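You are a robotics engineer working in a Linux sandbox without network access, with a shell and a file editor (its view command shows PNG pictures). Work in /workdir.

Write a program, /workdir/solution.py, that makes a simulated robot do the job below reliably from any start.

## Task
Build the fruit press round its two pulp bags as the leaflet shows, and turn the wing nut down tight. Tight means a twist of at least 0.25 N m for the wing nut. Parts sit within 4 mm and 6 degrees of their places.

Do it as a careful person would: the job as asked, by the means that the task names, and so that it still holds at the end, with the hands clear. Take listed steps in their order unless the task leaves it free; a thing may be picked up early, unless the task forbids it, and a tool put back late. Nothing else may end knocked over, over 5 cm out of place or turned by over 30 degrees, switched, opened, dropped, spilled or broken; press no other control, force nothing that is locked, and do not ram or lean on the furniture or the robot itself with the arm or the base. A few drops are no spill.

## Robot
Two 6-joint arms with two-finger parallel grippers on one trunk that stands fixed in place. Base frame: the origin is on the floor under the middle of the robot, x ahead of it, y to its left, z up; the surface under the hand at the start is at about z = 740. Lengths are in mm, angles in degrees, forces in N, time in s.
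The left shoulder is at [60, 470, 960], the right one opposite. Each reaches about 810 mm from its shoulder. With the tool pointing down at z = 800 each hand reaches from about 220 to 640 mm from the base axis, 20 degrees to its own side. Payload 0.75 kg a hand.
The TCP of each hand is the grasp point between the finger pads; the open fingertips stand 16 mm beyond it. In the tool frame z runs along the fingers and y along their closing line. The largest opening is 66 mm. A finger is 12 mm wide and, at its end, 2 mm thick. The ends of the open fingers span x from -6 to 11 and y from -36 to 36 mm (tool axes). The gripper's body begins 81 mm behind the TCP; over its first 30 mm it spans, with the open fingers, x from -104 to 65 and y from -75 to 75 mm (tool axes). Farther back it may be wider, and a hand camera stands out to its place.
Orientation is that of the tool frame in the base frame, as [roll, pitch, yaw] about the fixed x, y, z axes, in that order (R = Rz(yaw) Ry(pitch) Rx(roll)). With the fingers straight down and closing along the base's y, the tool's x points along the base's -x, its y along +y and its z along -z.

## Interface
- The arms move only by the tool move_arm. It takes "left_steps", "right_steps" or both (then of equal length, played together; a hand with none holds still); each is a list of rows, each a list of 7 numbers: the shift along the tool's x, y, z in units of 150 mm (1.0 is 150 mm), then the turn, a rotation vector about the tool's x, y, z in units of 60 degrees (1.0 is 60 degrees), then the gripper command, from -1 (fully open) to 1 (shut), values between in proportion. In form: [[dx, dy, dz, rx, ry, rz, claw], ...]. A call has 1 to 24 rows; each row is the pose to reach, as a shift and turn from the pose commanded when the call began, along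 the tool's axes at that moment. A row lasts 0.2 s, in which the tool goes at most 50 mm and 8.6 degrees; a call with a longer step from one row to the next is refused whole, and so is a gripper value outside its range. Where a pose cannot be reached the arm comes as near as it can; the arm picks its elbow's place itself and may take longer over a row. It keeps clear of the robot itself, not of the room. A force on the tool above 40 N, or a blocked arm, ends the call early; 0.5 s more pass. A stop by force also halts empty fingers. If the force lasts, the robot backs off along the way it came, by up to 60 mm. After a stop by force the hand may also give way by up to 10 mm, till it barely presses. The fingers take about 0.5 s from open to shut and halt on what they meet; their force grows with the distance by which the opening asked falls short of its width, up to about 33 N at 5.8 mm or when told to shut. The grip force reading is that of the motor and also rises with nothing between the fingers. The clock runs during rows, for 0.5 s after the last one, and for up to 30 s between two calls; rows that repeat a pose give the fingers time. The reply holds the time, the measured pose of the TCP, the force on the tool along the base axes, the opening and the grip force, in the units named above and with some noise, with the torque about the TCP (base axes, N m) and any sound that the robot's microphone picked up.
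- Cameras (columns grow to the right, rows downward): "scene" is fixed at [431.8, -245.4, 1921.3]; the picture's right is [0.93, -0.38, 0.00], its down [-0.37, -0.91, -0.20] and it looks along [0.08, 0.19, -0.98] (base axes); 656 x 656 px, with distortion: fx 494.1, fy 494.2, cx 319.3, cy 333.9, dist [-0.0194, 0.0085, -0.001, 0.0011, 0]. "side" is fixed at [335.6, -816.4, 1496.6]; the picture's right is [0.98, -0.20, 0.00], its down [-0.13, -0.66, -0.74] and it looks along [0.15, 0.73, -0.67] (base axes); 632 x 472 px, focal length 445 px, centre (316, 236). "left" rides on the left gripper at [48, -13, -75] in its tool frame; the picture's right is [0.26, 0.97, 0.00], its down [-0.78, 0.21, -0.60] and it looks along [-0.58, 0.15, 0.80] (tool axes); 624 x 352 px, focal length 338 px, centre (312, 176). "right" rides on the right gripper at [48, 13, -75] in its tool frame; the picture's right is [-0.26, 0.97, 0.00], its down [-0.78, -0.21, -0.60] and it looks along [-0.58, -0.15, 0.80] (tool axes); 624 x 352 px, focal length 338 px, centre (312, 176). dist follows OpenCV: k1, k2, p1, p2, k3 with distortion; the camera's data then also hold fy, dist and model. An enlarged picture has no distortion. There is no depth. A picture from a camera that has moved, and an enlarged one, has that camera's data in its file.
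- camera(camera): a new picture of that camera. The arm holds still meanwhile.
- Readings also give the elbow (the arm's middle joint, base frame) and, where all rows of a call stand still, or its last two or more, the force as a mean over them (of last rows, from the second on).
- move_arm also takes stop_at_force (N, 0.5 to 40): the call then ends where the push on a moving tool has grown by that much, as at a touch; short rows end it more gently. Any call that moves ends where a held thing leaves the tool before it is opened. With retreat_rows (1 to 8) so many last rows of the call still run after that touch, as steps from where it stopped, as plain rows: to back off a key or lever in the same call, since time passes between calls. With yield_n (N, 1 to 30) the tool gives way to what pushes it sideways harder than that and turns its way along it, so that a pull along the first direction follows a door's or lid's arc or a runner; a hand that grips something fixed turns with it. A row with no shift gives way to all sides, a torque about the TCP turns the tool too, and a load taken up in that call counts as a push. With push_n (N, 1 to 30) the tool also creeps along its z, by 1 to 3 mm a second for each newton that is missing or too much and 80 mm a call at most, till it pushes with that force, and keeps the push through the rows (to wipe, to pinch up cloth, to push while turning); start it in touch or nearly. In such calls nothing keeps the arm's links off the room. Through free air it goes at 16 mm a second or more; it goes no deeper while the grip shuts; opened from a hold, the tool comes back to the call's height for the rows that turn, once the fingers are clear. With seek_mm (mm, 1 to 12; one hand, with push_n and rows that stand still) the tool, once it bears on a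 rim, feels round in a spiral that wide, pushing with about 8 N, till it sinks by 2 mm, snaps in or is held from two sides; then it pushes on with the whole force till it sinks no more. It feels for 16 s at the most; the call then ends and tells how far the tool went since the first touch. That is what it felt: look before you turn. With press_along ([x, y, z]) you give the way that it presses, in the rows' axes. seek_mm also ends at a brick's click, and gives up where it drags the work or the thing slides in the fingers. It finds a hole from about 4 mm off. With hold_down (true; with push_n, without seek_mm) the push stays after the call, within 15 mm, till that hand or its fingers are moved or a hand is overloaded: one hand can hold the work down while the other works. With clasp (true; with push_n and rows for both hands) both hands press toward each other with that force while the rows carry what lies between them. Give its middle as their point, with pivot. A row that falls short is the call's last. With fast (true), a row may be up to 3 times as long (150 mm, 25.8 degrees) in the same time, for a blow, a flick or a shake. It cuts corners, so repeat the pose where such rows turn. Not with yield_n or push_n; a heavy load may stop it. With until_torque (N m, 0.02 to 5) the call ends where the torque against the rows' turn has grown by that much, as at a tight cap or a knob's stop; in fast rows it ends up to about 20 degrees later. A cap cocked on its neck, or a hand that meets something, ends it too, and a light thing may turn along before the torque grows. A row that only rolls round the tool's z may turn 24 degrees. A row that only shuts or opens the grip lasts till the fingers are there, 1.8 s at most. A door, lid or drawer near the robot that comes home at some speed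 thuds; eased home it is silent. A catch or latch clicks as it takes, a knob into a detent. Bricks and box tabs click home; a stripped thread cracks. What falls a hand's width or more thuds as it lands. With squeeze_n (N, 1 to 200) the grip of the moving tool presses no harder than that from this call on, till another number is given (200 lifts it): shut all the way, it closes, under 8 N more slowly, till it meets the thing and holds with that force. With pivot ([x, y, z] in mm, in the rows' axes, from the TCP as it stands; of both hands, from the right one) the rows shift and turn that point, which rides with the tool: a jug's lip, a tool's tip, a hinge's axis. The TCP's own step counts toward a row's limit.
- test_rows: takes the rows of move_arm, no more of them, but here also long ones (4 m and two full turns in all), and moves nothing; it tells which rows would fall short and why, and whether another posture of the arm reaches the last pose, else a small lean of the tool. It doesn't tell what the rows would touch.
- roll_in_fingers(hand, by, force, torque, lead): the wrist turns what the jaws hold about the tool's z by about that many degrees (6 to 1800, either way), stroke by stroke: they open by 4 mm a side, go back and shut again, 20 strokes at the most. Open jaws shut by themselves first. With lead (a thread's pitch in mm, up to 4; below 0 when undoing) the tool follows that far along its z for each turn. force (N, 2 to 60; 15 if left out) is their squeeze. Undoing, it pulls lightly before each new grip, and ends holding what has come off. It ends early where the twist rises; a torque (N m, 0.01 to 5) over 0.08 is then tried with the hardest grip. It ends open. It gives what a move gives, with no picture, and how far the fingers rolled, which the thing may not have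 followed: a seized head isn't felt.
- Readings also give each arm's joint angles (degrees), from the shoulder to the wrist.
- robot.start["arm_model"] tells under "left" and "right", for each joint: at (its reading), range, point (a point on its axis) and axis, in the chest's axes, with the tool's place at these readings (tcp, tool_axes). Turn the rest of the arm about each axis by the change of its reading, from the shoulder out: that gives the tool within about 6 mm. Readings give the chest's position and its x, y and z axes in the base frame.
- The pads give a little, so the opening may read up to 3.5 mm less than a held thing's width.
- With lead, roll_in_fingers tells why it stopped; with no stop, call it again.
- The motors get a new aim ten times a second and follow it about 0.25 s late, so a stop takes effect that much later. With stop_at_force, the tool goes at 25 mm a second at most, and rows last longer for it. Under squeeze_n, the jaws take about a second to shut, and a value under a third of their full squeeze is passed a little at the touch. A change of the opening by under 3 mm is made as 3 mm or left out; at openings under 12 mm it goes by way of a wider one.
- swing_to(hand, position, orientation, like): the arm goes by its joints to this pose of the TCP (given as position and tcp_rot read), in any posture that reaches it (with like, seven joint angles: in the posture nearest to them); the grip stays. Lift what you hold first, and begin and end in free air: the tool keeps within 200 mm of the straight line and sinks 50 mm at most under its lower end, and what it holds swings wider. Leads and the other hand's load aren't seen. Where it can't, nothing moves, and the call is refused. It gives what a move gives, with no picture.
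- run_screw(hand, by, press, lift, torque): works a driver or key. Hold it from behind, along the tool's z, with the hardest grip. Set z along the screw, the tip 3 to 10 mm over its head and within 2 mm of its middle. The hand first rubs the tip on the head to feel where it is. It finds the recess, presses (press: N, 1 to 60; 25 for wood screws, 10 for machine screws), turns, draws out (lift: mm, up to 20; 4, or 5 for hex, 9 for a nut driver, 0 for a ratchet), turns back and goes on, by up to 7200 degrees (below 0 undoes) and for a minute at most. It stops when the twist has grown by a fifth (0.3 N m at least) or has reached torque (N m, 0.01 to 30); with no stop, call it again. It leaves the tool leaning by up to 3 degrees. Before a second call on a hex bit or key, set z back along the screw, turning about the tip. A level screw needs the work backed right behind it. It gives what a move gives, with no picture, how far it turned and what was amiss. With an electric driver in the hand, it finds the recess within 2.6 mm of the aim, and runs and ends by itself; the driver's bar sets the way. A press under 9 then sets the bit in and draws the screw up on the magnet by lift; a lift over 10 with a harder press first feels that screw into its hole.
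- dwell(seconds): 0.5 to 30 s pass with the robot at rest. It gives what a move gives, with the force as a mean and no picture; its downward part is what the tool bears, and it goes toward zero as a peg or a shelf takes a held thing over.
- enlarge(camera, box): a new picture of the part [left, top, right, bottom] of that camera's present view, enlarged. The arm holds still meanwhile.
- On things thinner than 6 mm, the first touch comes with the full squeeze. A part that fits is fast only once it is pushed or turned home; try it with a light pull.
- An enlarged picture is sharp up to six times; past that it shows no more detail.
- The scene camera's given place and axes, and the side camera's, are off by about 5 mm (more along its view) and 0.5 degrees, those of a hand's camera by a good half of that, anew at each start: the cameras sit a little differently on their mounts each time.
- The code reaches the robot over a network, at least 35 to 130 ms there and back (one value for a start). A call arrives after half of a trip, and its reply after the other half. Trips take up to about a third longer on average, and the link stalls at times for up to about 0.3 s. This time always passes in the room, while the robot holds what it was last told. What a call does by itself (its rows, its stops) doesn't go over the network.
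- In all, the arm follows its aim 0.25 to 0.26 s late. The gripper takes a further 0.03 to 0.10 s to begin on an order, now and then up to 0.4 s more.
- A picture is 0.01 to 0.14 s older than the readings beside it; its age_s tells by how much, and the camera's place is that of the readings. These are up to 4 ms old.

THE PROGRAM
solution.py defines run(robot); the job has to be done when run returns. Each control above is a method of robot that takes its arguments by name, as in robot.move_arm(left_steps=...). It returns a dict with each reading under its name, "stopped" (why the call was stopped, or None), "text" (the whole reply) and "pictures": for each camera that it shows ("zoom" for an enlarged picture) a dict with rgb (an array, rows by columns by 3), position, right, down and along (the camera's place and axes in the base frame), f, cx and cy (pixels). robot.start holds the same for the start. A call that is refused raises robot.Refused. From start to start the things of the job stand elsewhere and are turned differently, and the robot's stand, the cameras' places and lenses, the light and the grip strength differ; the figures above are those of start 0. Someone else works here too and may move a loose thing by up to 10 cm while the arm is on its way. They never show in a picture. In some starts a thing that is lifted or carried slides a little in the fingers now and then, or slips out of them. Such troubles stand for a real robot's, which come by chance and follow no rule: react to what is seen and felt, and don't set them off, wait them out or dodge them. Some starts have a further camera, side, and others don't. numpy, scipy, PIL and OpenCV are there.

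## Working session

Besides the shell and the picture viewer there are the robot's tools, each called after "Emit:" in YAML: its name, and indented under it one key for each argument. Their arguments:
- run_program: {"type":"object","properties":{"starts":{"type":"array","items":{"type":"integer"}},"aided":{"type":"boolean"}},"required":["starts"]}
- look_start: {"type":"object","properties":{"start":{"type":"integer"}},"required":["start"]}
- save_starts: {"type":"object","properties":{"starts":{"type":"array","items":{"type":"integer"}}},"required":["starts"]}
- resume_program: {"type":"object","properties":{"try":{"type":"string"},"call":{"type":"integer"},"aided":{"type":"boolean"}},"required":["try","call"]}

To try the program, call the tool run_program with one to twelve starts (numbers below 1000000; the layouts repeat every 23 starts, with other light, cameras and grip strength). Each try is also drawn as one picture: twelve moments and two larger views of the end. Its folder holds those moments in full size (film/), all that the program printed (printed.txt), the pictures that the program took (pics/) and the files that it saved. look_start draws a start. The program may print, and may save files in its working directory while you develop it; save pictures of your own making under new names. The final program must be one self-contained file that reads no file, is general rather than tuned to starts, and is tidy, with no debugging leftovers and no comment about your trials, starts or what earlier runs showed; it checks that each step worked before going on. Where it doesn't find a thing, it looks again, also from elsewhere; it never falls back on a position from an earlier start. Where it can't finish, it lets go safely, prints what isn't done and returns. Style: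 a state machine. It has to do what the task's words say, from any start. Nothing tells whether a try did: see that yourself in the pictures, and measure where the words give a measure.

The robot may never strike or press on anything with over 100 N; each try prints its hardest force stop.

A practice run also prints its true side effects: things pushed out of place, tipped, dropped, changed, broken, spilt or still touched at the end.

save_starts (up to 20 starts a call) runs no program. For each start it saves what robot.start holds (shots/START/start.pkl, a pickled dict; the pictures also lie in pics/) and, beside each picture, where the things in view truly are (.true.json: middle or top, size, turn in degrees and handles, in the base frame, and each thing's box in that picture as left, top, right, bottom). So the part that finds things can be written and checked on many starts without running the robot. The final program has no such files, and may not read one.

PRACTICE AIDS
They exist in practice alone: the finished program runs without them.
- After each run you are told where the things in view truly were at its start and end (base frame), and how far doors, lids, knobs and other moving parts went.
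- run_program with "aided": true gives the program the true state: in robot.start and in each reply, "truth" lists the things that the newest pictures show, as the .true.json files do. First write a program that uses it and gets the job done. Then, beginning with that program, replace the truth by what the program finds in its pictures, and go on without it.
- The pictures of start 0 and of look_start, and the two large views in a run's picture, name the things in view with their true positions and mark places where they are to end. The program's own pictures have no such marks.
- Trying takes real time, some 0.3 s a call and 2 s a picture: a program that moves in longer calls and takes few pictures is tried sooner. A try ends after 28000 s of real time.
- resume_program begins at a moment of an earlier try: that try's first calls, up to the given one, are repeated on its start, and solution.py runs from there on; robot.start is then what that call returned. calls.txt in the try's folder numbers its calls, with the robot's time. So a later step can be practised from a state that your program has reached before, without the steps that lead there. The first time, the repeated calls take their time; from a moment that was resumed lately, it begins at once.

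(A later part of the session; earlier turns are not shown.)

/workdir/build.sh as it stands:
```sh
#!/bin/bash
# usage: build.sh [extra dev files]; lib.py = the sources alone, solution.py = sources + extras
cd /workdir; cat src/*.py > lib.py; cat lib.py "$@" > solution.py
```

```bash
cd /workdir; for d in runs/0{22,23,24,25,26,27,28,29,30}_*; do s=${d##*start}; if grep -q "press is built" $d/printed.txt; then r=OK; else r=$(grep -a "Not done\|cut off" $d/printed.txt | cut -c1-50); fi; echo "L$((s%23)) ${d#runs/} $(grep -ac NUDGE\ s $d/log.txt) $r"; done | sort -V | awk '{printf "%s | ", $0} NR%3==0{print ""}'; for a in "24 47" "27 116"; do echo == $a; W=170 ./st $a | grep -a "stave" | grep -av "SURVEY\|HAND_OVER\|EXAMINE" | tail -14; done
```

```text
L0 027_start115 0 OK | L0 029_start138 0  | L1 022_start1 0 cut off | 
L1 023_start24 0 cut off | L1 024_start47 6 cut off | L1 026_start1 6 Not done: fit the stave, fit the bag, tighten the  | 
L1 027_start116 9 cut off | L1 029_start139 0  | L1 030_start277 18 Not done: fit the stave, fit the stave, fit the ho | 
L2 024_start48 0 OK | L2 030_start278 0 OK | L3 024_start72 0 OK | 
L3 030_start279 0 OK | L4 022_start4 0 cut off | L4 023_start4 0 cut off | 
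L4 023_start27 0 cut off | L4 024_start73 0 Not done: fit the stave, fit the hoop, fit the bag | L4 026_start4 4 cut off | 
L4 027_start119 3 OK | L5 024_start51 1 Not done: fit the hoop, fit the bag, fit the bag,  | L5 027_start120 1 OK | 
L6 025_start98 0 Not done: fit the board, fit the block, fit the bl | L6 029_start144 0  | L6 030_start282 0 OK | 
L7 022_start30 0 cut off | L7 023_start7 0 cut off | L7 025_start99 0 OK | 
L7 026_start7 5 cut off | L7 030_start283 0 OK | L8 025_start100 1 cut off | 
L8 027_start123 2 OK | L9 022_start9 0 cut off | L9 022_start32 0 cut off | 
L9 023_start9 0 cut off | L9 024_start32 0 cut off | L9 024_start55 1 cut off | 
L9 025_start101 0 Not done: fit the bag, fit the board, fit the boar | L9 026_start9 0 Not done: tighten the wing nut | L9 026_start32 0 Not done: tighten the wing nut | 
L9 030_start285 0 OK | L10 022_start10 0 cut off | L10 024_start56 0 OK | 
L10 026_start10 0 Not done: tighten the wing nut | L10 030_start286 0 OK | L11 025_start103 0 OK | 
L11 029_start149 0  | L11 030_start287 0 OK | L12 025_start104 0 OK | 
L13 025_start105 10 Not done: fit the stave, fit the hoop, fit the bag | L13 027_start128 2 OK | L14 024_start60 1 Not done: fit the bag, fit the board, fit the boar | 
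L14 027_start129 2 OK | L15 024_start61 6 cut off | L15 026_start15 2 cut off | 
L15 027_start130 8 cut off | L15 030_start291 2 OK | L16 022_start39 0 cut off | 
L16 023_start16 0  | L16 025_start108 0 OK | L16 026_start16 0 Not done: tighten the wing nut | 
L17 024_start40 3 Not done: fit the stave, fit the stave, fit the ho | L17 026_start17 1 Not done: tighten the wing nut | L17 027_start132 2 Not done: tighten the wing nut | 
L17 030_start293 21 Not done: fit the stave, fit the hoop, fit the bag | L18 025_start110 2 Not done: fit the stave, fit the stave, fit the ho | L18 026_start18 6 Not done: fit the stave, fit the stave, tighten th | 
L18 027_start133 3 OK | L19 022_start19 0 cut off | L19 023_start19 0 cut off | 
L19 025_start111 2 Not done: fit the stave, fit the hoop, fit the bag | L19 026_start19 2 Not done: fit the stave, fit the bag, tighten the  | L19 026_start42 1 Not done: fit the stave, fit the bag, tighten the  | 
L19 027_start134 7 cut off | L19 028_start157 0 Not done: tighten the wing nut | L19 028_start180 1 Not done: fit the stave, tighten the wing nut | 
L19 028_start203 0 Not done: tighten the wing nut | L19 028_start226 0 Not done: fit the stave, tighten the wing nut | L19 028_start249 0 Not done: fit the stave, tighten the wing nut | 
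L19 028_start272 0 Not done: tighten the wing nut | L19 030_start295 0 OK | L20 025_start112 0 OK | 
L21 024_start44 0 Not done: fit the hoop, fit the bag, fit the bag,  | L21 030_start297 0 OK | L22 025_start114 4 cut off | 
L22 027_start137 2 OK | == 24 47
630s c476 PICK stave[15 402 757] left w30 pad[3 0 -42] dir[-0.01,0.02,-1.0] q[5 42 83 -3 55 1] then None score 12.6 skew 0
673s c512 PICK stave[63 502 745] left w30 pad[3 -0 26] dir[0.1,0.33,-0.94] q[5 55 64 156 -60 95] then right score 7.5 skew 0
751s c575 NUDGE top stave[112 296 757] left tip[114 347 769] dir[0.4,0.05,-0.91] stroke[0 120 0] to[112 416 757] score 1.7
821s c613 PICK stave[-171 -164 812] right w10 pad[0 0 52] dir[0.56,0.74,-0.38] q[39 21 133 -22 -41 13] then None score 14.8 skew 0
840s c621 PRINT PICK: the stave is not where it was
873s c648 NUDGE top stave[109 144 757] left tip[125 184 769] dir[0.58,-0.06,-0.81] stroke[26 81 0] to[136 225 757] score 1.5
947s c687 NUDGE top stave[135 396 745] left tip[133 446 757] dir[0.54,-0.24,-0.81] stroke[0 30 0] to[135 426 745] score 3.9
1004s c724 NUDGE top stave[133 424 744] left tip[128 410 756] dir[0.41,-0.01,-0.91] stroke[0 30 0] to[133 454 744] score 3.9
1070s c771 PICK stave[134 426 761] left w30 pad[0 0 52] dir[0.38,-0.37,-0.85] q[-0 58 56 29 46 -106] then right score 8.5 skew 12
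1084s c777 PRINT PICK: the stave is not where it was
1116s c802 NUDGE top stave[136 440 746] left tip[134 483 758] dir[0.55,-0.2,-0.81] stroke[-9 29 0] to[126 469 746] score 4.0
1188s c847 PICK stave[132 460 749] left w30 pad[3 -0 -1] dir[0.34,-0.29,-0.9] q[-7 63 48 23 53 -79] then None score 5.8 skew 26
1257s c893 NUDGE top stave[158 154 745] left tip[136 199 757] dir[0.54,-0.23,-0.81] stroke[0 120 0] to[158 274 745] score -0.2
1333s c939 PICK stave[160 274 746] left w30 pad[3 0 -26] dir[0.43,-0.27,-0.86] q[9 64 47 16 41 -31] then None score 2.1 skew 26
== 27 116
482s c360 PICK stave[63 501 746] left w30 pad[3 -0 26] dir[0.12,0.32,-0.94] q[5 54 65 -24 57 -84] then right score 10.6 skew 0
600s c454 PICK stave[16 402 757] left w30 pad[3 -0 -0] dir[-0.0,0.02,-1.0] q[5 49 69 -3 62 0] then None score 13.3 skew 0
646s c496 NUDGE side stave[111 296 757] left tip[112 224 758] dir[0.36,-0.09,-0.93] stroke[7 125 0] to[108 420 757] score -2.5
735s c541 PICK stave[69 357 802] left w30 pad[0 0 25] dir[0.52,0.05,-0.86] q[12 40 80 -18 30 24] then right score 8.2 skew 0
827s c601 PICK stave[113 312 758] left w30 pad[3 0 -55] dir[0.22,-0.04,-0.98] q[6 63 43 -0 61 95] then None score 2.4 skew 12
881s c640 NUDGE side stave[110 144 757] left tip[71 116 757] dir[0.49,-0.24,-0.84] stroke[20 -1 -0] to[126 147 754] score -21.0
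955s c686 NUDGE top stave[128 143 751] left tip[135 193 762] dir[0.49,-0.23,-0.84] stroke[39 119 0] to[166 262 745] score -17.7
1048s c731 NUDGE top stave[156 233 745] left tip[156 284 757] dir[0.52,-0.16,-0.84] stroke[0 125 0] to[156 358 745] score -12.0
1141s c778 NUDGE top stave[160 266 745] left tip[157 317 758] dir[0.54,0.05,-0.84] stroke[-20 62 0] to[140 328 745] score -11.0
1219s c817 NUDGE side stave[151 292 746] left tip[175 346 747] dir[0.53,-0.12,-0.84] stroke[-38 -14 -0] to[133 277 753] score -6.8
1296s c857 NUDGE side stave[131 291 745] left tip[140 219 744] dir[0.53,-0.13,-0.84] stroke[18 62 0] to[131 347 753] score -2.7
1378s c898 NUDGE side stave[145 354 746] left tip[155 283 745] dir[0.54,-0.07,-0.84] stroke[25 92 0] to[141 433 745] score 1.1
1438s c939 NUDGE side stave[163 442 744] left tip[184 497 745] dir[0.54,-0.0,-0.84] stroke[-65 -7 -0] to[131 439 745] score 5.9
1505s c980 PICK stave[124 443 745] left w30 pad[3 0 -53] dir[0.41,-0.26,-0.88] q[-9 50 76 31 36 -62] then None score 11.0 skew 0
```

```bash
cd /workdir; cat src/50_planner.py
```

```text
# ---------------------------------------------------------------- planning moves

# How far each finger stands off a part before taking it from the bench or the other hand, and after letting it go.
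STAND_OFF, RECEIVING, LET_GO = 5.0, 8.0, 2.5
# What it costs if the other hand, or the same one, has to take a part anew.
PASSING, RETAKING = 5.0, 11.0
# Changes of the joints that raise the hand, and that draw it in toward the shoulder.
LIFT, FOLD = np.array([[0, -1.0, 0, 0, 0, 0], [0, -0.9, 1.6, 0, -0.7, 0]])


def comfort(q):
    """Zero for an easy posture, less near a straight elbow or wrist or a joint's end, -inf for none."""
    elbow, wrist = q[..., 2], np.abs(q[..., 4])
    # The upper arm sags toward the end of its range, so it is never aimed there.
    spare = np.minimum(q - LOWEST, HIGHEST - 3 * LIFT - q).min(-1)
    strain = np.maximum(45 - elbow, 0) / 7 + np.maximum(30 - wrist, 0) / 5 + np.maximum(15 - spare, 0) / 5
    return np.where((spare > 5) & (wrist > 12), -strain, -np.inf)


def postures(arm, tools):
    """The joint angles along short tool paths (path, stop) in both wrist postures, and each path's comfort."""
    q = arm.calibration.joints(tools)
    return q, np.where((np.abs(np.diff(q, axis=1)) > 50).any((1, 3)), -np.inf, comfort(q).min(1))


def hand_room(tools, openings, obstacles, most=5.0):
    """How far a gripper is from the obstacles; its fingertips may brush the ground."""
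    points = hand_points(tools, openings)
    ground = GROUND.gap(points, HAND_BALLS[:, 3], most).min(-1)
    return np.minimum(obstacles.gap(points, HAND_BALLS[:, 3], most).min(-1), 4 + 2 * ground)


def appraise(arm, tools, openings, obstacles):
    """A score for each short tool path (path, stop), with the joint angles at its first stop."""
    q, ease = postures(arm, tools)
    ease = ease - 0.002 * np.abs(np.nan_to_num(q[:, 0] - arm.q)).max(-1)
    openings, room = np.broadcast_to(openings, tools.shape[:2]), np.where(np.isfinite(ease).any(1), 5.0, 0.0)
    for stop in range(tools.shape[1]):
        live = room > 0
        room[live] = np.minimum(room[live], hand_room(tools[live, stop], openings[live, stop], obstacles))
    return np.where(room > 0, ease.max(1) + room, -np.inf), q[np.arange(len(q)), 0, ease.argmax(1)]


def ranked(scores, most):
    """The indices of the best finite scores."""
    order = np.argsort(-scores)[:most]
    return order[np.isfinite(scores[order])]


class Way:
    """A way out of a tight spot: two shifts from it, and the joint angles at the spot and after each shift."""

    def __init__(self, shifts, q, score):
        self.shifts, self.q, self.score = shifts, q, score

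    def outward(self, tool):
        return shift(self.shifts) @ tool


def way_out(arm, tool, q, opening, obstacles, liked, load=None, fit=lambda shifts: True):
    """The roomiest Way from a tool pose whose shifts are fit, in one of the liked directions if they are free;
    None if there is none."""
    posture, obstacles = int(q[4] < 0), obstacles + GROUND
    points, radii = hand_points(tool, opening), HAND_BALLS[:, 3]
    if load:
        points = np.vstack([points, apply(tool @ load.pose, load.kind.dots)])
        radii = np.append(radii, np.zeros(len(load.kind.dots)))
    sunk = np.minimum(obstacles.gap(points, radii, 0), 0)
    first_choice = [[35 * way, 70 * way] for way in unit(liked)]
    others = [[50 * way, 115 * way] for way in unit([*liked, *(AROUND[::2] + 3 * Z)])]
    others += [[35 * way, 70 * way] for way in unit([*(AROUND + 0.3 * Z), *(AROUND + 1.3 * Z)])]
    others += [[far * way + 2 * Z, (far + 10) * way + 56 * Z] for far in (28, 65) for way in AROUND]
    for shifts in (np.array(first_choice), np.array(others)):
        first, last = shifts[:, :1], shifts[:, 1:]
        stops = np.hstack([first * [[0.15], [0.4], [0.7], [1]], first + (last - first) * [[0.3], [0.65], [1]]])
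        angles, ease = postures(arm, shift(np.hstack([0 * first, stops])) @ tool)
        live = np.nonzero(np.isfinite(ease[:, posture]))[0]
        for stop in (1, 3):
            live = live[(obstacles.gap(points + stops[live, stop, None], radii, 0) - sunk).min(-1) > -1]
        gaps = (obstacles.gap(points + stops[live][:, :, None], radii, 25) - sunk).min(-1)
        wanted = 1 + 0.3 * np.linalg.norm(stops[live], axis=2)
        scores = 4 * (np.minimum(gaps / wanted, 1).mean(1) - 1) + 0.3 * ease[live, posture] - 0.2 * live / len(shifts)
        for i in ranked(np.where((gaps.min(1) > -1) & (gaps[:, -1] > 12), scores, -np.inf), 10):
            if fit(shifts[live[i]]):
                return Way(shifts[live[i]], angles[live[i], [0, 4, 7], posture], scores[i])
    return None


def passable(arm, corners, obstacles):
    """Whether the arm stays clear between postures; near the ends it may be as close as it is there."""
    q = np.vstack([np.linspace(a, b, int(np.abs(b - a).max() / 3) + 2) for a, b in zip(corners, corners[1:])])
    room = arm.room(q, obstacles)
    along = np.append(0, np.cumsum(np.abs(np.diff(q, axis=0)) @ [8, 8, 6, 2, 3, 1]))
    needed = [end - 2 + 0.08 * np.maximum(far - 150, 0) for end, far in ((room[0], along), (room[-1], along[-1] - along))]
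    within = (q > np.minimum(LOWEST, q[0] - 1)) & (q < np.maximum(HIGHEST, q[0] + 1))
    return ((room >= np.minimum(26, np.minimum(*needed))).all() and within.all()
            and outreach(q).min() >= min(65, outreach(q[0]), outreach(q[-1])))


def clearings(arm, q, obstacles):
    """Postures near q, with more room, that the arm reaches without coming closer to anything."""
    steps = np.random.default_rng(0).normal(size=(90, 6)) * [7, 6, 9, 9, 9, 9] + 9 * LIFT
    room = arm.room(q + steps[:, None] * np.linspace(0, 1, 6)[:, None], obstacles, 60)
    return q + steps[ranked(np.where(room.min(1) > np.minimum(room[:, 0] - 2, 26), room.mean(1), -np.inf), 4)]


def hazard(arm, corners):
    """What is at stake if the load falls between postures: the more, the longer it is high up or off the mat."""
    q = np.vstack([np.linspace(a, b, 8) for a, b in zip(corners, corners[1:])])
    places = (arm.calibration.tool(q) @ arm.load.pose)[:, :3, 3]
    harm = places[:, 2] - MAT + 3 * (MAT_COLUMN.distance(places, 300) + 40).clip(0)
    return harm[1:] @ np.linalg.norm(np.diff(places, axis=0), axis=1)


def route(arm, goal, obstacles):
    """Postures through which the arm can swing to the readings goal; None if none are found."""
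    start, middle, random = arm.q, (arm.q + goal) / 2, np.random.default_rng(0)
    simple = [[], *([q + up * LIFT] for up in (8, 16, 28) for q in (start, goal, middle)),
              *([start + a * LIFT, goal + b * LIFT] for a, b in ((8, 8), (16, 16), (6, 20), (20, 6), (28, 28)))]
    if arm.load:
        simple += [[q + up * LIFT + near * FOLD, *last] for q in (start, middle) for up in (0, 7, 14) for near in (12, 25)
                   for last in ([], [goal + 7 * LIFT])]
        simple.sort(key=lambda vias: hazard(arm, [start, *vias, goal]))

    def detours():
        yield from simple
        ends = list(itertools.product(clearings(arm, start, obstacles), clearings(arm, goal, obstacles)))
        yield from ends
        for scatter in (0, 1, 1, 1):
            yield from ([a, middle + 25 * LIFT + scatter * random.normal(size=6) * [18, 12, 18, 25, 25, 25], b] for a, b in ends)

    return next(([*vias, goal] for vias in detours()
                 if all(abs(q[4]) > 12 for q in vias) and passable(arm, [start, *vias, goal], obstacles)), None)


def viewpoint(arm, eyes, target, worth, obstacles, upright=0.0):
    """The readings for the best place of the arm's camera to look at a target. worth rates the eyes;
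    upright is the merit of a picture in which tall things show between the fingers."""
    along = unit(target - eyes)
    right = unit(np.cross(along, Z + 0.01 * X))
    cameras = pose(np.stack([right, np.cross(along, right), along], -1), eyes)
    rolls = np.arange(0, 360, 20)
    q = arm.calibration.joints(cameras[:, None] @ turn(Z, rolls) @ inv(arm.calibration.mount))
    scores = comfort(q) - 0.01 * np.abs(np.nan_to_num(q - arm.q)).max(-1) - 2 * (q[..., 2] < 36)
    scores += upright * np.abs(heading(rolls)[:, :1])
    for eye, usable in enumerate(np.isfinite(scores).any((1, 2))):
        scores[eye] += worth(eyes[eye]) if usable else 0
    best = q.reshape(-1, 6)[ranked(scores.ravel(), 400)]
    for some in np.array_split(best, 10):
        for q in some[arm.room(some, obstacles + GROUND) > 24]:
            return q
    return None


# ---------------------------------------------------------------- planning grasps

class Grasps:
    """The tool's poses in a part's frame that take hold of it: poses[twin, grasp], with widths and merits."""

    def __init__(self, kind):
        def frame(axis, middle):
            across = unit(np.cross(axis, np.roll(axis, 1)))
            return pose(np.column_stack([across, axis, np.cross(across, axis)]), middle)

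        rows = [(frame(axis, middle) @ turn(Y, lean) @ turn(Z, flip) @ shift(-PAD - shallow * Z), width, merit - shallow / 2)
                for axis, middle, width, merit in kind.pinches
                for lean in range(0, 360, kind.lean) for flip in (0, 180) for shallow in (0, 3)]
        poses, widths, merits = map(np.array, zip(*rows))
        key = np.einsum("tgij,ij->tg", kind.twins[:, None] @ poses, np.sqrt(np.arange(2, 18)).reshape(4, 4)).min(0)
        keep = np.isin(np.arange(len(key)), np.unique(key.round(4), return_index=True)[1])
        keep &= kind.solids.gap(hand_points(poses, widths + 2 * STAND_OFF), HAND_BALLS[:, 3], 1).min(1) > 0
        keep &= kind.solids.distance(hand_points(poses, widths), 1).min(1) > -1.5
        if kind is BOARD:
            # Pinched off its middle, a board is a wedge, which fingers that lie along it do not hold.
            keep &= (np.abs(poses[:, 1] @ [*PAD, 1]) < 12) | (np.abs(poses[:, 0, 1]) < 0.9) | (np.abs(poses[:, 1, 2]) < 0.8)
        self.poses, self.widths, self.merits = kind.twins[:, None] @ poses[keep], widths[keep], merits[keep]

    @staticmethod
    @functools.cache
    def of(kind):
        return Grasps(kind)


class Job:
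    """A place for a part: any of some goals. entry: how high above it the part is still free. drops: the
    heights above it at which the part may be let go, with their merits. play: how far off it may be aimed."""

    def __init__(self, kind, goals, entry, drops, play):
        self.kind, self.goals, self.entry, self.drops, self.play = kind, goals.reshape(-1, 4, 4), entry, drops, play

    def at(self, T):
        return Job(self.kind, T @ self.goals, self.entry, self.drops, self.play)

    @property
    def middle(self):
        return self.goals[0, :3, 3]

    @property
    def poised(self):
        return self.entry + 4

    def appraise(self, arm, tools, widths, drop, obstacles):
        """Scores and joint angles for the tool poses that hold the part at a goal, letting go at the height drop."""
        heights = [drop, drop, self.poised, (drop + self.poised) / 2][:3 + (self.poised - drop > 40)]
        openings = np.reshape(widths, (-1, 1)) + 2 * LET_GO * (np.arange(len(heights)) == 0)
        return appraise(arm, shift(np.outer(heights, Z)) @ tools[:, None], openings, obstacles)

    def values(self, arm, obstacles):
        """How good each of the kind's grasps is for this job."""
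        grasps = Grasps.of(self.kind)
        tools = (self.goals[:, None, None] @ grasps.poses).reshape(-1, 4, 4)
        widths, values = np.resize(grasps.widths, len(tools)), np.full(len(tools), -np.inf)
        for drop, merit in self.drops:
            left = values < merit + 3
            values[left] = np.maximum(values[left], self.appraise(arm, tools[left], widths[left], drop, obstacles)[0] + merit)
        return values.reshape(-1, len(grasps.widths)).max(0) + grasps.merits


class Taking:
    """How an arm takes a part: the tool in the part's frame as it comes (approach) and once the jaws have
    squared the part (grasp), the opening before and the width after, and the way in. taker is the arm
    that is to take the part anew before it goes into the press, if any."""

    def __init__(self, arm, part, approach, grasp, opening, width, q, score, taker=None):
        self.arm, self.part, self.approach, self.grasp = arm, part, approach, grasp
        self.opening, self.width, self.q, self.score, self.taker = opening, width, q, score, taker
        self.way = None

    @property
    def tool(self):
        return self.part.pose @ self.approach

    @property
    def leaning(self):
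        """Whether the jaws come far more tilted than the faces that they take."""
        return abs(self.part.pose[2] @ (self.grasp - self.approach)[:, 1]) > 0.3

    def find_way(self, obstacles):
        """Plans a way in on which the hand's camera has the part in view."""
        def in_view(shifts):
            return min(self.arm.sight(tool, self.opening, self.part, obstacles) for tool in shift(shifts) @ self.tool) >= 10

        self.way = way_out(self.arm, self.tool, self.q, self.opening, obstacles + self.part.solids, backward(self.tool),
                           fit=in_view)
        return self.way is not None


class Putting:
    """How an arm sets a part down: the goal, the height of letting go, and the ways in and out."""

    def __init__(self, goal, drop, way_in, way_back, score):
        self.goal, self.drop, self.way_in, self.way_back, self.score = goal, drop, way_in, way_back, score
        self.sweep = [*way_in.q, *way_back.q]


def pointing(azimuths, pitch, flip):
    """Tool orientations that point inward from some azimuths, pitched down, with the closing line level."""
    return turn(Z, azimuths) @ turn(Y, -90 - pitch) @ turn(Z, flip)


def backward(tool):
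    """The directions in which open fingers best come and go; the first keeps the work in the camera's view."""
    return [0.35 * tool[:3, 0] - tool[:3, 2], -tool[:3, 2], Z]


def plan_putting(arm, load, width, job, obstacles):
    """The best Putting for a load as it is held; None if there is none."""
    goals, options = (job.goals[:, None] @ load.kind.twins).reshape(-1, 4, 4), []
    for drop, merit in job.drops:
        scores, q = job.appraise(arm, goals @ inv(load.pose), width, drop, obstacles)
        options += [(scores[i] + merit, goals[i], drop, q[i]) for i in ranked(scores, 3)]
    for score, goal, drop, q in sorted(options, key=lambda option: -option[0])[:5]:
        low, high = shift([drop * Z, job.poised * Z]) @ goal @ inv(load.pose)
        way_in = way_out(arm, high, q, width, obstacles, [Z], load)
        way_back = way_in and way_out(arm, low, q, width + 2 * LET_GO, obstacles + load.kind.solids.at(goal), backward(low))
        if way_back:
            return Putting(goal, drop, way_in, way_back, score + way_in.score)
    return None


def laying(arm, kind, rest, obstacles):
    """A Job that lays a part on any free spot of the mat, as in the pose rest."""
    spots = np.array(list(itertools.product(range(-170, 70, 45), SIDE[arm.hand] * np.arange(150, 400, 45), [0])))
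    goals = (shift(spots)[:, None] @ turn(Z, np.arange(0, 360, 30)) @ rest).reshape(-1, 4, 4)
    points = apply(goals, kind.outline)
    room = np.where(GROUND.distance(points * [1, 1, 0] + (MAT - 1) * Z, 1).max(1) < 0, obstacles.distance(points).min(1), 0)
    return Job(kind, goals[np.argsort(-room)[:max(12, min(120, (room > 25).sum()))]], 8, [(0, 0), (4, -2), (8, -6)], 3.0)


def over_mat(arm, ys, zs):
    """Spots between the robot and the press from which a part would fall onto the mat; ys are from the robot's middle."""
    trunk = apply(arm.calibration.base, 330 * X[None])[0]
    return np.array(list(itertools.product(max(trunk[0], -185) + np.array([0, 45]), trunk[1] + np.array(ys), zs)))


def plan_passing(giver, load, width, taker, values, obstacles):
    """Where a giver holds its load for the taker (readings), and the taker's Taking; None if there is no way."""
    grasps = Grasps.of(load.kind)
    twin, index = np.nonzero(np.broadcast_to(values > values.max() - 6, grasps.poses.shape[:2]))
    tools, openings = load.pose @ grasps.poses[twin, index], grasps.widths[index] + 2 * RECEIVING
    hand, room = finger_solids(width + 2 * STAND_OFF) + HAND_SOLID, np.full(len(tools), 8.0)
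    for back, away in ((0, 0), (25, 0), (0, 25), (60, 0), (0, 60)):
        live = room > 2
        points = hand_points(shift(away * Z) @ tools[live] @ shift(-back * Z), openings[live])
        room[live] = np.minimum(room[live], hand.gap(points, HAND_BALLS[:, 3], 8).min(1))
    worth = np.where(room > 2, values[index] + 0.6 * room - 2 * tools[:, 2, 2], -np.inf)

    spots = over_mat(giver, (-70, 0, 70), (920, 1000))
    turns = (turn(Z, -SIDE[giver.hand] * np.arange(-20, 141, 20))[:, None, None]
             @ turn(Y, np.arange(60, 181, 20))[:, None] @ turn(Z, np.arange(0, 360, 30))).reshape(-1, 4, 4)
    holds = shift(np.resize(spots, (len(turns) + 1, 3))[np.random.default_rng(0).permutation(len(turns))]) @ turns
    holds = holds @ shift(-load.middle)
    q_giver, ease = postures(giver, holds[:, None] @ shift([0 * Z, -60 * Z]))
    ease = ease - 0.006 * np.abs(np.nan_to_num(q_giver[:, 0] - giver.q)).max(-1)
    good = ranked(ease.max(1), len(holds))
    good = good[(hand_room(holds[good], width, obstacles, 25) > 24)
                & (obstacles.distance(apply(holds[good] @ load.pose, load.kind.outline), 30).min(1) > 25)]
    holds, q_giver, ease = holds[good], q_giver[good, 0, ease[good].argmax(1)], ease[good].max(1)

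    for i in ranked(worth, 40)[::4]:
        scores, q_taker = appraise(taker, holds[:, None] @ tools[i] @ shift([0 * Z, -60 * Z]), openings[i], obstacles.grown(15))
        scores = scores + ease - 0.002 * holds[:, 2, 3]
        for k in ranked(scores, 3):
            grasp = grasps.poses[twin[i], index[i]]
            taking = Taking(taker, Part(load.kind, holds[k] @ load.pose), grasp, grasp, openings[i],
                            grasps.widths[index[i]], q_taker[k], values[index[i]])
            if taking.find_way(obstacles + giver.solids(q_giver[k], width)):
                return q_giver[k], taking
    return None


def plan_lending(giver, load, width, taker, values, obstacles):
    """A passing after which the giver can take the part back with a grasp of good value; None if there is none."""
    passing = plan_passing(giver, load, width, taker, Grasps.of(load.kind).merits, obstacles)
    lent = passing and Part(load.kind, inv(passing[1].grasp))
    return passing if passing and plan_passing(taker, lent, passing[1].width, giver, values, obstacles) else None


def plan_showing(arm, obstacles):
    """Two tool poses in free air in which the scene camera sees a load from the side, and the readings at the first."""
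    spots = over_mat(arm, SIDE[arm.hand] * np.array([20, 120]), (1040, 1090))
    turns = turn(Z, -SIDE[arm.hand] * np.arange(0, 91, 30))[:, None, None] @ turn(Y, 100) @ turn(
        Z, np.array([(90, 40), (90, 140), (-90, -40), (-90, -140)]))
    paths = (shift(spots)[:, None, None, None] @ turns).reshape(-1, 2, 4, 4)
    scores, q = appraise(arm, paths, arm.opening, obstacles)
    scores = scores + obstacles.distance(paths[:, 0, :3, 3], 130) / 10
    if not np.isfinite(scores.max()):
        raise Trouble(f"the {arm.hand} arm has no room to show what it holds")
    return paths[scores.argmax()], q[scores.argmax()]


def fallen(part):
    """Whether a part is a bag that lies on its flat or its round side, where it is too wide for the jaws."""
    return part.kind is BAG and abs(part.pose[2, 2]) < 0.4 and abs(part.pose[2, 0]) > 0.75


def jammed(part):
    """Whether a part is a stave that stands so close to the sockets that it may be stuck between two."""
    return part.kind is STAVE and abs(part.pose[2, 2]) > 0.9 and 3 < RACK_SOLID.distance(part.middle - 48 * Z) < 20


def pinned(part, obstacles):
    """Whether something lies on a part or stands over it."""
    points = apply(part.pose, part.kind.dots)
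    sunk = np.minimum(obstacles.distance(points, 0), 0)
    return (obstacles.distance(points + 9 * Z, 0) - sunk).min() < -2


def pick_options(arm, part, obstacles, yaw, lean, stand_off):
    """For each grasp of a part, the best way to come at it: score, tool pose, twin, opening and joint angles.

    The hand comes turned about the vertical by yaw, and leaning toward its shoulder by lean.
    """
    grasps, skew = Grasps.of(part.kind), np.hypot(yaw, lean)
    tools = part.pose @ grasps.poses
    if skew:
        outward = part.middle - arm.shoulder
        pinches = tools @ shift(PAD)
        pinches[..., :3, :3] = rot(lean * unit(np.cross(outward, Z))) @ rot(yaw * Z) @ pinches[..., :3, :3]
        tools, obstacles = pinches @ shift(-PAD), obstacles + part.solids
    openings = np.minimum(grasps.widths + 2 * stand_off + 0.5 * skew, FULL_OPENING)
    scores, q = appraise(arm, tools.reshape(-1, 1, 4, 4) @ shift([0 * Z, -25 * Z]),
                         np.tile(openings, len(tools))[:, None], obstacles)
    scores = scores.reshape(tools.shape[:2])
    # The sleeve is best seen from above, and the fingers creep up a jammed stave as they pull.
    scores -= 8 * (part.kind is SLEEVE) * (1 + tools[..., 2, 2])
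    scores -= jammed(part) * (tools[..., 2, :] @ [*PAD, 1] - part.middle[2] - 10).clip(0) / 5
    best = scores.argmax(0), np.arange(len(openings))
    return (scores[best] - 0.12 * abs(yaw) - 0.2 * abs(lean), tools[best], grasps.poses[best],
            openings, q.reshape(tools.shape[:2] + (6,))[best])


SQUARE = [(0, 0, STAND_OFF)]
ASKEW = [(yaw, lean, 3) for yaw in (0, -13, 13, -26, 26, -39, 39) for lean in (0, 12, 24, -12, -24) if np.hypot(yaw, lean) < 42]


def likeness(tools, others):
    """How many of the other tool poses are much like each of the tools."""
    return sum((np.linalg.norm(tools[..., :3, 3] - T[:3, 3], axis=-1) < 20) & (np.abs(tools[..., :3, 1] @ T[:3, 1]) > 0.9)
               & (tools[..., :3, 2] @ T[:3, 2] > 0.95) for T in others)


def plan_picking(arms, parts, job, values, surroundings, failures, styles):
    """The best Taking of one of the parts that lets the job be done, if need be by way of the other hand
    or by taking the part anew with the same one.

    values[arm] rates the grasps for the job; surroundings(part) gives the obstacles without that part;
    failures are tool poses that did not work. Parts beside the press go first, while they can be got at.
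    """
    grasps, options, best = Grasps.of(job.kind), [], max(value.max() for value in values.values())
    for part, (arm, other), style in itertools.product(parts, (arms, arms[::-1]), styles):
        if np.linalg.norm(part.middle - arm.shoulder) > 830 or fallen(part):
            continue
        obstacles = surroundings(part)
        scores, tools, squared, openings, q = pick_options(arm, part, obstacles, *style)
        beside = np.hypot(*part.middle[:2]) < 200 and part.middle[0] > -60
        scores = scores + 12 * min(part.quality, 0.62) - 10 * pinned(part, obstacles) - 7 * likeness(tools, failures) + 6 * beside
        for taker, total in ((None, scores + values[arm]),
                             (other, scores + grasps.merits + values[other].max() - PASSING),
                             (arm, scores + grasps.merits + best - RETAKING)):
            options += [Taking(arm, part, inv(part.pose) @ tools[i], squared[i], openings[i], grasps.widths[i], q[i],
                               total[i], taker) for i in ranked(total, 18)[::3]]
    for taking in sorted(options, key=lambda taking: -taking.score)[:40]:
        arm, taker, obstacles = taking.arm, taking.taker, surroundings(taking.part)
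        load = Part(job.kind, inv(taking.grasp))
        then = laying(arm, job.kind, job.kind.rests[0], obstacles) if taker is arm else job
        if (taking.find_way(obstacles)
                and way_out(arm, taking.tool, taking.q, taking.width, obstacles, [Z], Part(job.kind, inv(taking.approach)))
                and (plan_passing(arm, load, taking.width, taker, values[taker], obstacles) if taker not in (None, arm)
                     else plan_putting(arm, load, taking.width, then, obstacles))):
            return taking
    return None


def plan_taking(*task):
    """A square Taking if there is a good one, else the better of that and a skewed one."""
    square = plan_picking(*task, SQUARE)
    if square and square.score > 3:
        return square
    return max(filter(None, (square, plan_picking(*task, ASKEW))), key=lambda taking: taking.score, default=None)
```

```bash
cd /workdir; ./build.sh; cat tmp/w5.py; for a in "30 277" "30 293"; do echo == $a; W=150 ./st $a | grep -a "stave" | grep -av "SURVEY\|HAND_OVER\|EXAMINE" | grep -a -A40 -m1 NUDGE | cut -d' ' -f2-; done
```

```text
import sys; sys.path.insert(0,'/workdir')
exec(open('/workdir/rs.py').read())
src=open('/workdir/tmp/t2.py').read(); exec(src[src.index('def line'):src.index('def go')])
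from multiprocessing import Pool
CASES=((30,277,525,0),(30,277,525,1),(30,277,569,1),(30,277,727,1),(30,293,680,0),(30,277,727,0))
def one(a):
    run,start,call,sel=a
    b=state(run,start,call,'NUDGE'); c=b.cell
    p=[p for p in b.cell.loose if p.kind is STAVE][sel]
    c.loose=[q for q in c.loose if q.kind is not STAVE or q is p]
    head=f'{start} {call} {p.middle.round()}'
    return tidy(head+chain(c.arms,[p],b.job,c.obstacles,float(os.environ.get('NOISE',0)),np.random.default_rng(1),5)[1])
for o in Pool(2).imap(one,CASES): print(o,flush=True)
== 30 277
c525 NUDGE side stave[111 296 757] left tip[115 224 757] dir[0.53,-0.12,-0.84] stroke[33 89 0] to[115 376 757] score 2.5
c569 NUDGE top stave[123 340 753] left tip[130 337 763] dir[0.48,-0.27,-0.84] stroke[0 125 0] to[123 465 752] score -6.0
c613 NUDGE top stave[123 340 753] left tip[129 390 763] dir[0.37,-0.06,-0.93] stroke[0 125 0] to[123 465 752] score -15.6
c656 NUDGE top stave[123 342 754] left tip[131 292 763] dir[0.48,-0.26,-0.84] stroke[0 125 0] to[123 468 752] score -25.0
c661 PRINT NUDGE: the stave is not where it was
c687 NUDGE side stave[109 144 757] left tip[70 117 757] dir[0.49,-0.24,-0.84] stroke[19 4 0] to[126 152 754] score -22.0
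c727 NUDGE top stave[128 141 752] left tip[134 192 762] dir[0.49,-0.23,-0.84] stroke[29 90 0] to[158 232 745] score -22.2
c770 NUDGE top stave[129 141 751] left tip[134 192 762] dir[0.49,-0.23,-0.84] stroke[29 90 0] to[158 232 745] score -32.1
c811 PICK stave[119 184 817] left w30 pad[-2 0 54] dir[0.71,0.02,-0.7] q[29 47 63 -40 35 55] then None score 12.6 skew 
c817 PRINT PICK: the stave is not where it was
c844 NUDGE top stave[129 141 751] left tip[134 192 762] dir[0.49,-0.23,-0.84] stroke[29 90 0] to[158 232 745] score -42.1
c886 NUDGE top stave[129 141 751] left tip[135 192 762] dir[0.49,-0.23,-0.84] stroke[29 90 0] to[159 232 745] score -52.2
c983 NUDGE top stave[130 141 751] left tip[135 192 762] dir[0.49,-0.23,-0.84] stroke[29 90 0] to[159 232 745] score -62.2
c1024 NUDGE top stave[129 141 751] left tip[135 192 762] dir[0.49,-0.23,-0.84] stroke[29 90 0] to[159 232 745] score -72.3
c1066 NUDGE top stave[129 141 752] left tip[135 192 762] dir[0.49,-0.23,-0.84] stroke[29 90 0] to[159 231 745] score -82.2
c1106 NUDGE top stave[130 140 751] left tip[134 191 762] dir[0.49,-0.23,-0.84] stroke[0 125 0] to[130 265 745] score -94.4
c1200 NUDGE top stave[130 139 751] left tip[135 189 761] dir[0.54,-0.05,-0.84] stroke[0 125 0] to[130 264 745] score -103.9
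c1237 NUDGE top stave[130 138 750] left tip[134 188 762] dir[0.49,-0.23,-0.84] stroke[0 125 0] to[130 263 745] score -112.9
c1277 PICK stave[124 139 758] left w10 pad[0 11 -43] dir[0.38,-0.42,-0.82] q[18 64 46 24 42 -60] then right score 9.5 ske
c1283 PRINT PICK: the stave is not where it was
c1310 NUDGE top stave[130 139 750] left tip[134 190 762] dir[0.49,-0.23,-0.84] stroke[0 125 0] to[130 264 745] score -124.0
c1406 NUDGE top stave[130 139 750] left tip[134 190 762] dir[0.49,-0.23,-0.84] stroke[0 125 0] to[130 264 745] score -134.0
c1446 NUDGE top stave[130 139 750] left tip[134 190 762] dir[0.49,-0.23,-0.84] stroke[0 125 0] to[130 264 745] score -143.8
c1461 PRINT Not done: fit the stave,fit the stave,fit the hoop,fit the bag,fit the bag,fit the board,fit the board,fit the block,fit the block,f
== 30 293
c591 NUDGE side stave[-44 140 757] left tip[-17 144 758] dir[0.35,0.13,-0.93] stroke[-117 -45 -0] to[-159 101 757] score 8.9
c641 PICK stave[-162 98 757] left w30 pad[3 -0 -0] dir[0.0,0.0,-1.0] q[54 43 80 -2 56 -14] then None score 12.9 skew 0
c680 NUDGE top stave[121 226 754] left tip[129 277 763] dir[0.37,-0.03,-0.93] stroke[20 62 0] to[141 288 745] score -4.1
c723 NUDGE top stave[123 232 753] left tip[130 230 763] dir[0.39,-0.38,-0.84] stroke[20 62 0] to[143 294 745] score -12.8
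c763 NUDGE top stave[123 232 753] left tip[130 230 763] dir[0.39,-0.38,-0.84] stroke[20 62 0] to[143 294 745] score -22.7
c802 NUDGE top stave[121 233 754] left tip[129 284 763] dir[0.37,-0.03,-0.93] stroke[20 62 0] to[141 295 745] score -32.1
c841 NUDGE top stave[121 239 753] left tip[129 237 763] dir[0.54,-0.03,-0.84] stroke[20 0 0] to[141 239 745] score -26.3
c882 NUDGE top stave[121 238 754] left tip[129 289 763] dir[0.37,-0.02,-0.93] stroke[20 62 0] to[141 300 745] score -45.1
c922 NUDGE top stave[122 242 754] left tip[129 240 763] dir[0.54,-0.03,-0.84] stroke[20 0 0] to[142 242 745] score -39.9
c960 NUDGE top stave[122 241 753] left tip[130 292 763] dir[0.37,-0.02,-0.93] stroke[20 62 0] to[142 303 745] score -56.4
c999 NUDGE top stave[123 248 753] left tip[130 299 763] dir[0.37,-0.02,-0.93] stroke[20 62 0] to[143 310 745] score -52.9
c1039 NUDGE top stave[122 253 753] left tip[130 304 763] dir[0.35,-0.14,-0.93] stroke[20 0 0] to[142 253 745] score -45.7
c1077 NUDGE top stave[123 253 753] left tip[130 251 763] dir[0.4,-0.37,-0.84] stroke[20 0 0] to[143 253 745] score -55.5
c1115 NUDGE top stave[123 253 753] left tip[130 304 763] dir[0.37,-0.01,-0.93] stroke[20 62 0] to[143 315 745] score -65.2
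c1154 NUDGE top stave[123 259 752] left tip[131 309 763] dir[0.37,-0.01,-0.93] stroke[20 62 0] to[144 320 745] score -62.2
c1193 NUDGE top stave[124 263 752] left tip[131 314 763] dir[0.35,-0.14,-0.93] stroke[20 0 0] to[144 263 745] score -56.7
c1231 NUDGE top stave[125 263 753] left tip[132 313 763] dir[0.37,-0.01,-0.93] stroke[19 6 0] to[144 269 745] score -66.3
c1267 NUDGE top stave[125 266 753] left tip[132 317 763] dir[0.37,-0.01,-0.93] stroke[12 38 0] to[138 304 745] score -67.7
c1305 NUDGE top stave[125 267 753] left tip[132 318 763] dir[0.37,-0.01,-0.93] stroke[12 38 0] to[138 305 745] score -75.1
c1343 NUDGE top stave[126 268 753] left tip[132 319 763] dir[0.37,-0.01,-0.93] stroke[19 6 0] to[145 274 745] score -77.9
c1380 NUDGE side stave[127 269 752] left tip[126 341 753] dir[0.06,-0.37,-0.93] stroke[-18 -63 -0] to[124 208 754] score -11.0
c1477 NUDGE side stave[133 239 745] left tip[136 167 746] dir[0.5,-0.21,-0.84] stroke[25 92 0] to[136 324 753] score 3.4
c1493 PRINT Not done: fit the stave,fit the hoop,fit the bag,fit the bag,fit the board,fit the board,fit the block,fit the block,fit the plate,f
```

```bash
cd /workdir; sed -n 1,250p src/70_skills.py
```

```text
# ---------------------------------------------------------------- handling parts

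# How far off a part may be at first and at worst: on the bench, in the other hand, in the jaws, in the press.
ON_BENCH = (2.5, 2.5, 2, 2.5, 2.5, 3), (10, 10, 4, 6, 6, 12)
OFFERED = (2, 2, 2, 2.5, 2.5, 2.5), (6, 6, 6, 10, 10, 10)
IN_JAWS = (2.5, 1.5, 2.5, 3, 4, 3), (7, 3, 7, 9, 18, 9)
JUST_SEEN = (1.5, 1.5, 1.5, 1.5, 2, 1.5), (5, 3, 5, 5, 15, 5)
IN_PLACE = (2, 2, 2, 2, 2, 3), (7, 7, 14, 10, 10, 10)
# A bag shows only its top in the press, but stands upright there.
UPRIGHT = (3, 3, 2, 0.3, 0.3, 4), IN_PLACE[1]
# How far off a part may be that has slipped in the jaws.
ASTRAY = (8, 2, 8, 5, 7, 5)
# How far a bag drifts away from the hand as it drops into the press.
DRIFT = 1.2
# The parts that can be shifted once they lie in the press, and the misfit up to which a part sits well.
SHIFTABLE, WELL = (BAG, BOARD, BLOCK), 0.7


def in_place(part):
    return UPRIGHT if part.kind is BAG else IN_PLACE


def check_hold(arm):
    """Makes sure that the load is still between the jaws."""
    if arm.opening < 4:
        kind = arm.load.kind
        arm.hold(None)
        raise Trouble(f"the {kind.name} has left the {arm.hand} hand")


def close_in(cell, taking, sigmas, cover):
    """From the outer end of its way in, an arm comes up to the part, measuring it as it goes.
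    The farther the part seems to be from where it was, the more clearly it has to show."""
    arm, part, views = taking.arm, taking.part, []
    guess, obstacles = Part(part.kind, part.pose), cell.obstacles(part)
    for offset in taking.way.shifts[::-1]:
        arm.glide(shift(offset) @ taking.tool)
        views.append(arm.picture(cover))
        views[-1].doubt = Calibration.SCATTER
        seen = cell.measure(guess, views, shift(guess.middle), *sigmas, obstacles)
        found = seen.quality > CLEAR_FIT + np.interp(np.linalg.norm(seen.middle - guess.middle), (10, 20), (0, 0.2))
        if found:
            part.pose = seen.pose
    if not found:
        raise Trouble(f"the {part.kind.name} is not where it was")
    if (obstacles + cover + GROUND.grown(-4)).gap(hand_points(taking.tool, taking.opening), HAND_BALLS[:, 3], 0).min() < -4:
        raise Trouble(f"the {part.kind.name} lies otherwise than it seemed")
    arm.settle(shift(taking.way.shifts[0]) @ taking.tool, PAD, 3.0, 3, 1.0)
    if arm.bears:
        raise Trouble(f"the {arm.hand} hand meets something above the {part.kind.name}")
    arm.glide(taking.tool, pace=10)


def take(cell, taking, sigmas, cover):
    """An arm closes in on the part and grips it. The jaws may roll a stave onto its other side."""
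    arm, part = taking.arm, taking.part
    close_in(cell, taking, sigmas, cover)
    arm.settle(taking.tool, PAD, 1.5, 2)
    if np.linalg.norm(arm.miss(taking.tool, PAD)) > 9:
        raise Trouble(f"the {arm.hand} hand meets something on its way to the {part.kind.name}")
    grasp = inv(part.pose) @ arm.tool
    arm.set_jaws(0)
    arm.width = taking.width
    if part.kind is STAVE and abs(arm.opening - arm.width) > 10:
        grasp, taking.grasp, arm.width = turn(Z, 90) @ grasp, turn(Z, 90) @ taking.grasp, 40 - arm.width
    if not -8 < arm.opening - arm.width < 9:
        raise Trouble(f"the {arm.hand} hand did not get hold of the {part.kind.name}")
    arm.hold(Part(part.kind, inv(grasp)))


def load_views(cell, arm):
    """Views of the load from the hand's own camera and from the scene camera."""
    check_hold(arm)
    other = cell.other(arm).solids()
    views = [arm.picture(other), cell.zoom(arm.held.middle, 120, (arm.solids() + other).grown(3))]
    views[0].doubt, views[1].doubt = np.zeros((6, 6)), 4 * views[1].doubt
    return views


def seat(arm, T):
    """Notes that the load is at the world pose T."""
    arm.load.pose, arm.width = inv(arm.tool) @ T, max(arm.width, arm.opening + 1)
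    # A block's two sides differ by less than a picture shows; the opening tells which one the jaws hold.
    if arm.load.kind is BLOCK and (arm.opening > 22.1) != (abs(arm.load.pose[1, 2]) > 0.7):
        arm.load.pose = arm.load.pose @ turn(Y, 90)


def look_in_hand(cell, arm, grasp=None):
    """Finds how the load sits in the jaws, which may have squared it to a grasp.
    Tells whether it shows clearly, and much as it was when they shut."""
    views, before = load_views(cell, arm), arm.load.pose
    expected = Part(arm.load.kind, arm.tool @ (before if grasp is None else inv(grasp)))
    seen = cell.measure(expected, views, arm.tool @ shift(PAD), *IN_JAWS, Solids())
    seat(arm, seen.pose if seen.quality > CLEAR_FIT else expected.pose)
    return seen.quality > CLEAR_FIT and gone(arm.tool @ before, seen.pose) < 12


def examine(cell, arm):
    """Holds the load out in two postures, and finds it however it has swivelled or slid in the jaws."""
    cell.park(cell.other(arm))
    tools, q = plan_showing(arm, cell.obstacles())
    cell.travel(arm, q)
    views = []
    for tool in tools:
        before = arm.tool
        arm.glide(tool, spin=7)
        for view in views:
            view.move(arm.tool @ inv(before))
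        views += load_views(cell, arm)
    kind, pad = arm.load.kind, arm.tool @ shift(PAD)
    fits = {angle: Fit(kind.edges, pad @ turn(Y, angle) @ inv(pad) @ arm.held.pose, views, pad, spread(ASTRAY),
                       body=kind.core).solve((6, 4, 3, 2), count=480, keep=2) for angle in range(-180, 180, 15)}
    worth = {fit: fit.merit - 0.2 * fit.count - abs(angle) / 25 for angle, fit in fits.items()
             if HAND_SOLID.distance(apply(inv(arm.tool) @ fit.pose, kind.dots), 0).min() > -3}
    best = max(worth, key=worth.get, default=None)
    if not best or best.quality < CLEAR_FIT * kind.contrast:
        raise Trouble(f"the {kind.name} does not show clearly in the hand")
    seat(arm, best.pose)


def back_off(cell, arm, liked, extra=Solids()):
    """Moves an arm, with its load, out of a tight spot."""
    way = way_out(arm, arm.tool, arm.q, arm.opening, cell.obstacles() + extra, liked, arm.load)
    try:
        arm.glide(*(way.outward(arm.tool) if way else [shift(50 * unit(liked[0])) @ arm.tool]))
    except OutOfReach:
        arm.swing(arm.q + 7 * LIFT)


def work_loose(arm):
    """Pulls gently and steadily on a stave that may be jammed upright, till it has crept free."""
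    start, risen = arm.tool, 0.0
    for _ in range(100):
        arm.glide(shift((risen + 1) * Z) @ start, forces=10 * Z)
        arm.read(arm.robot.dwell(seconds=2))
        before, risen = risen, arm.miss(start, PAD)[2]
        if risen > min(before + 10, 45):
            return
    raise Trouble("it is jammed")


def lift(cell, arm):
    """Lifts the load off the bench; lets go of it if it is stuck."""
    held = arm.held
    try:
        if jammed(held):
            work_loose(arm)
        back_off(cell, arm, [Z])
    except Trouble as trouble:
        arm.glide(arm.tool, free=False)
        arm.hold(None)
        raise Trouble(f"the {held.kind.name} does not come up: {trouble}") from trouble


def pick(cell, taking):
    """Picks a part up; tells whether it sits in the jaws as planned."""
    arm = taking.arm
    arm.set_jaws(taking.opening)
    cell.travel(arm, taking.way.q[-1], taking.way.q)
    take(cell, taking, ON_BENCH, cell.other(arm).solids())
    cell.loose.remove(taking.part)
    lift(cell, arm)
    return look_in_hand(cell, arm, taking.grasp)


def hover(cell, nudge, sigmas):
    """Brings the fingertips to just off the part."""
    arm = nudge.arm
    cell.park(cell.other(arm))
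    arm.set_jaws(nudge.opening)
    cell.travel(arm, nudge.way.q[-1])
    close_in(cell, nudge, sigmas, cell.other(arm).solids())
    arm.settle(nudge.tool, FINGERTIP, 1.5, 2)


def drag(nudge, stroke, tolerance, press, pace):
    """Touches the part and makes a stroke bit by bit, pressing down, then aims farther till the fingertips have
    got there. Gives up where they slip down off the part, or fall far behind."""
    arm, force = nudge.arm, -press * Z
    touching = shift(nudge.touch) @ nudge.tool
    arm.glide(touching, pace=6, forces=force)
    start, lead, bits = arm.tool, 0 * Z, int(np.linalg.norm(stroke) / 20) + 1
    for bit in range(1, bits + 10):
        if arm.miss(touching, FINGERTIP)[2] < -9:
            break
        there = shift(stroke * min(bit / bits, 1)) @ start
        arm.glide(shift(lead) @ there, pace=pace if bit <= bits else 50, forces=force)
        miss = arm.miss(there, FINGERTIP) * [1, 1, 0]
        if np.linalg.norm(lead - miss) > 40 or (bit >= bits and np.linalg.norm(miss) < tolerance):
            break
        lead = lead - miss.clip(-10, 10) * (bit >= bits)
    arm.glide(arm.tool, forces=force)
    arm.glide(arm.tool, shift(-nudge.touch) @ arm.tool, forces=0 * Z)


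def nudge_part(cell, nudge):
    """Slides a part along the bench, or stands it up. By its top, a part follows a light, quick stroke best,
    but one that leans needs a firm one."""
    arm, part = nudge.arm, nudge.part
    change, axes = nudge.outcome @ inv(part.pose), [unit(nudge.stroke), -Z]
    hover(cell, nudge, ON_BENCH)
    if nudge.tips:
        arm.glide(*shift(nudge.touch + TIPPING[:, :2] @ axes) @ nudge.tool, pace=7.5, forces=TIPPING[:, 2:] @ axes)
    else:
        style = (1, 6) if not nudge.on_top else (2.4, 25) if unit(nudge.touch)[2] < -0.97 else (4.5, 6)
        drag(nudge, nudge.stroke, min(np.linalg.norm(nudge.stroke) / 5, 6), *style)
    part.pose, part.quality = change @ part.pose, 0.0
    back_off(cell, arm, backward(arm.tool))


def adjust(cell, nudge, goal):
    """Drags a part in the press to its goal."""
    hover(cell, nudge, in_place(nudge.part))
    tip = apply(nudge.tool, FINGERTIP[None])
    drag(nudge, (apply(goal @ inv(nudge.part.pose), tip) - tip)[0] * [1, 1, 0], 0.8, 4, 6)
    back_off(cell, nudge.arm, backward(nudge.arm.tool))


def hand_over(cell, giver, q, taking):
    """The giver holds its load out at the readings q, and the other arm takes it; tells whether it sits as planned."""
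    taker = taking.arm
    if giver.room(q, taker.solids()) < 25:
        cell.park(taker)
    cell.travel(giver, q)
    giver.glide(giver.calibration.tool(q))
    if not look_in_hand(cell, giver):
        raise Trouble(f"the {giver.load.kind.name} has moved in the hand")
    taking.part.pose = giver.held.pose
    taker.set_jaws(taking.opening)
    if not cell.go(taker, taking.way.q[-1]):
        raise Trouble(f"the {taker.hand} arm finds no way to the other hand")
    try:
        take(cell, taking, OFFERED, giver.solids())
    finally:
        giver.load.pose = inv(giver.tool) @ taking.part.pose
    giver.hold(None)
    giver.set_jaws(giver.width + 2 * STAND_OFF)
    back_off(cell, giver, backward(giver.tool)[1:], taker.solids() + taker.held.solids)
    taker.glide(taker.tool)
    return look_in_hand(cell, taker, taking.grasp)


def measure_load(cell, arm, sigmas):
    """Finds the load next to the press, so that the arm's readings tell where it is."""
    check_hold(arm)
    views = cell.press_views(arm.held.solids)
    seen = cell.measure(arm.held, views, arm.tool @ shift(PAD), *sigmas, cell.cover)
    if seen.quality < CLEAR_FIT:
```

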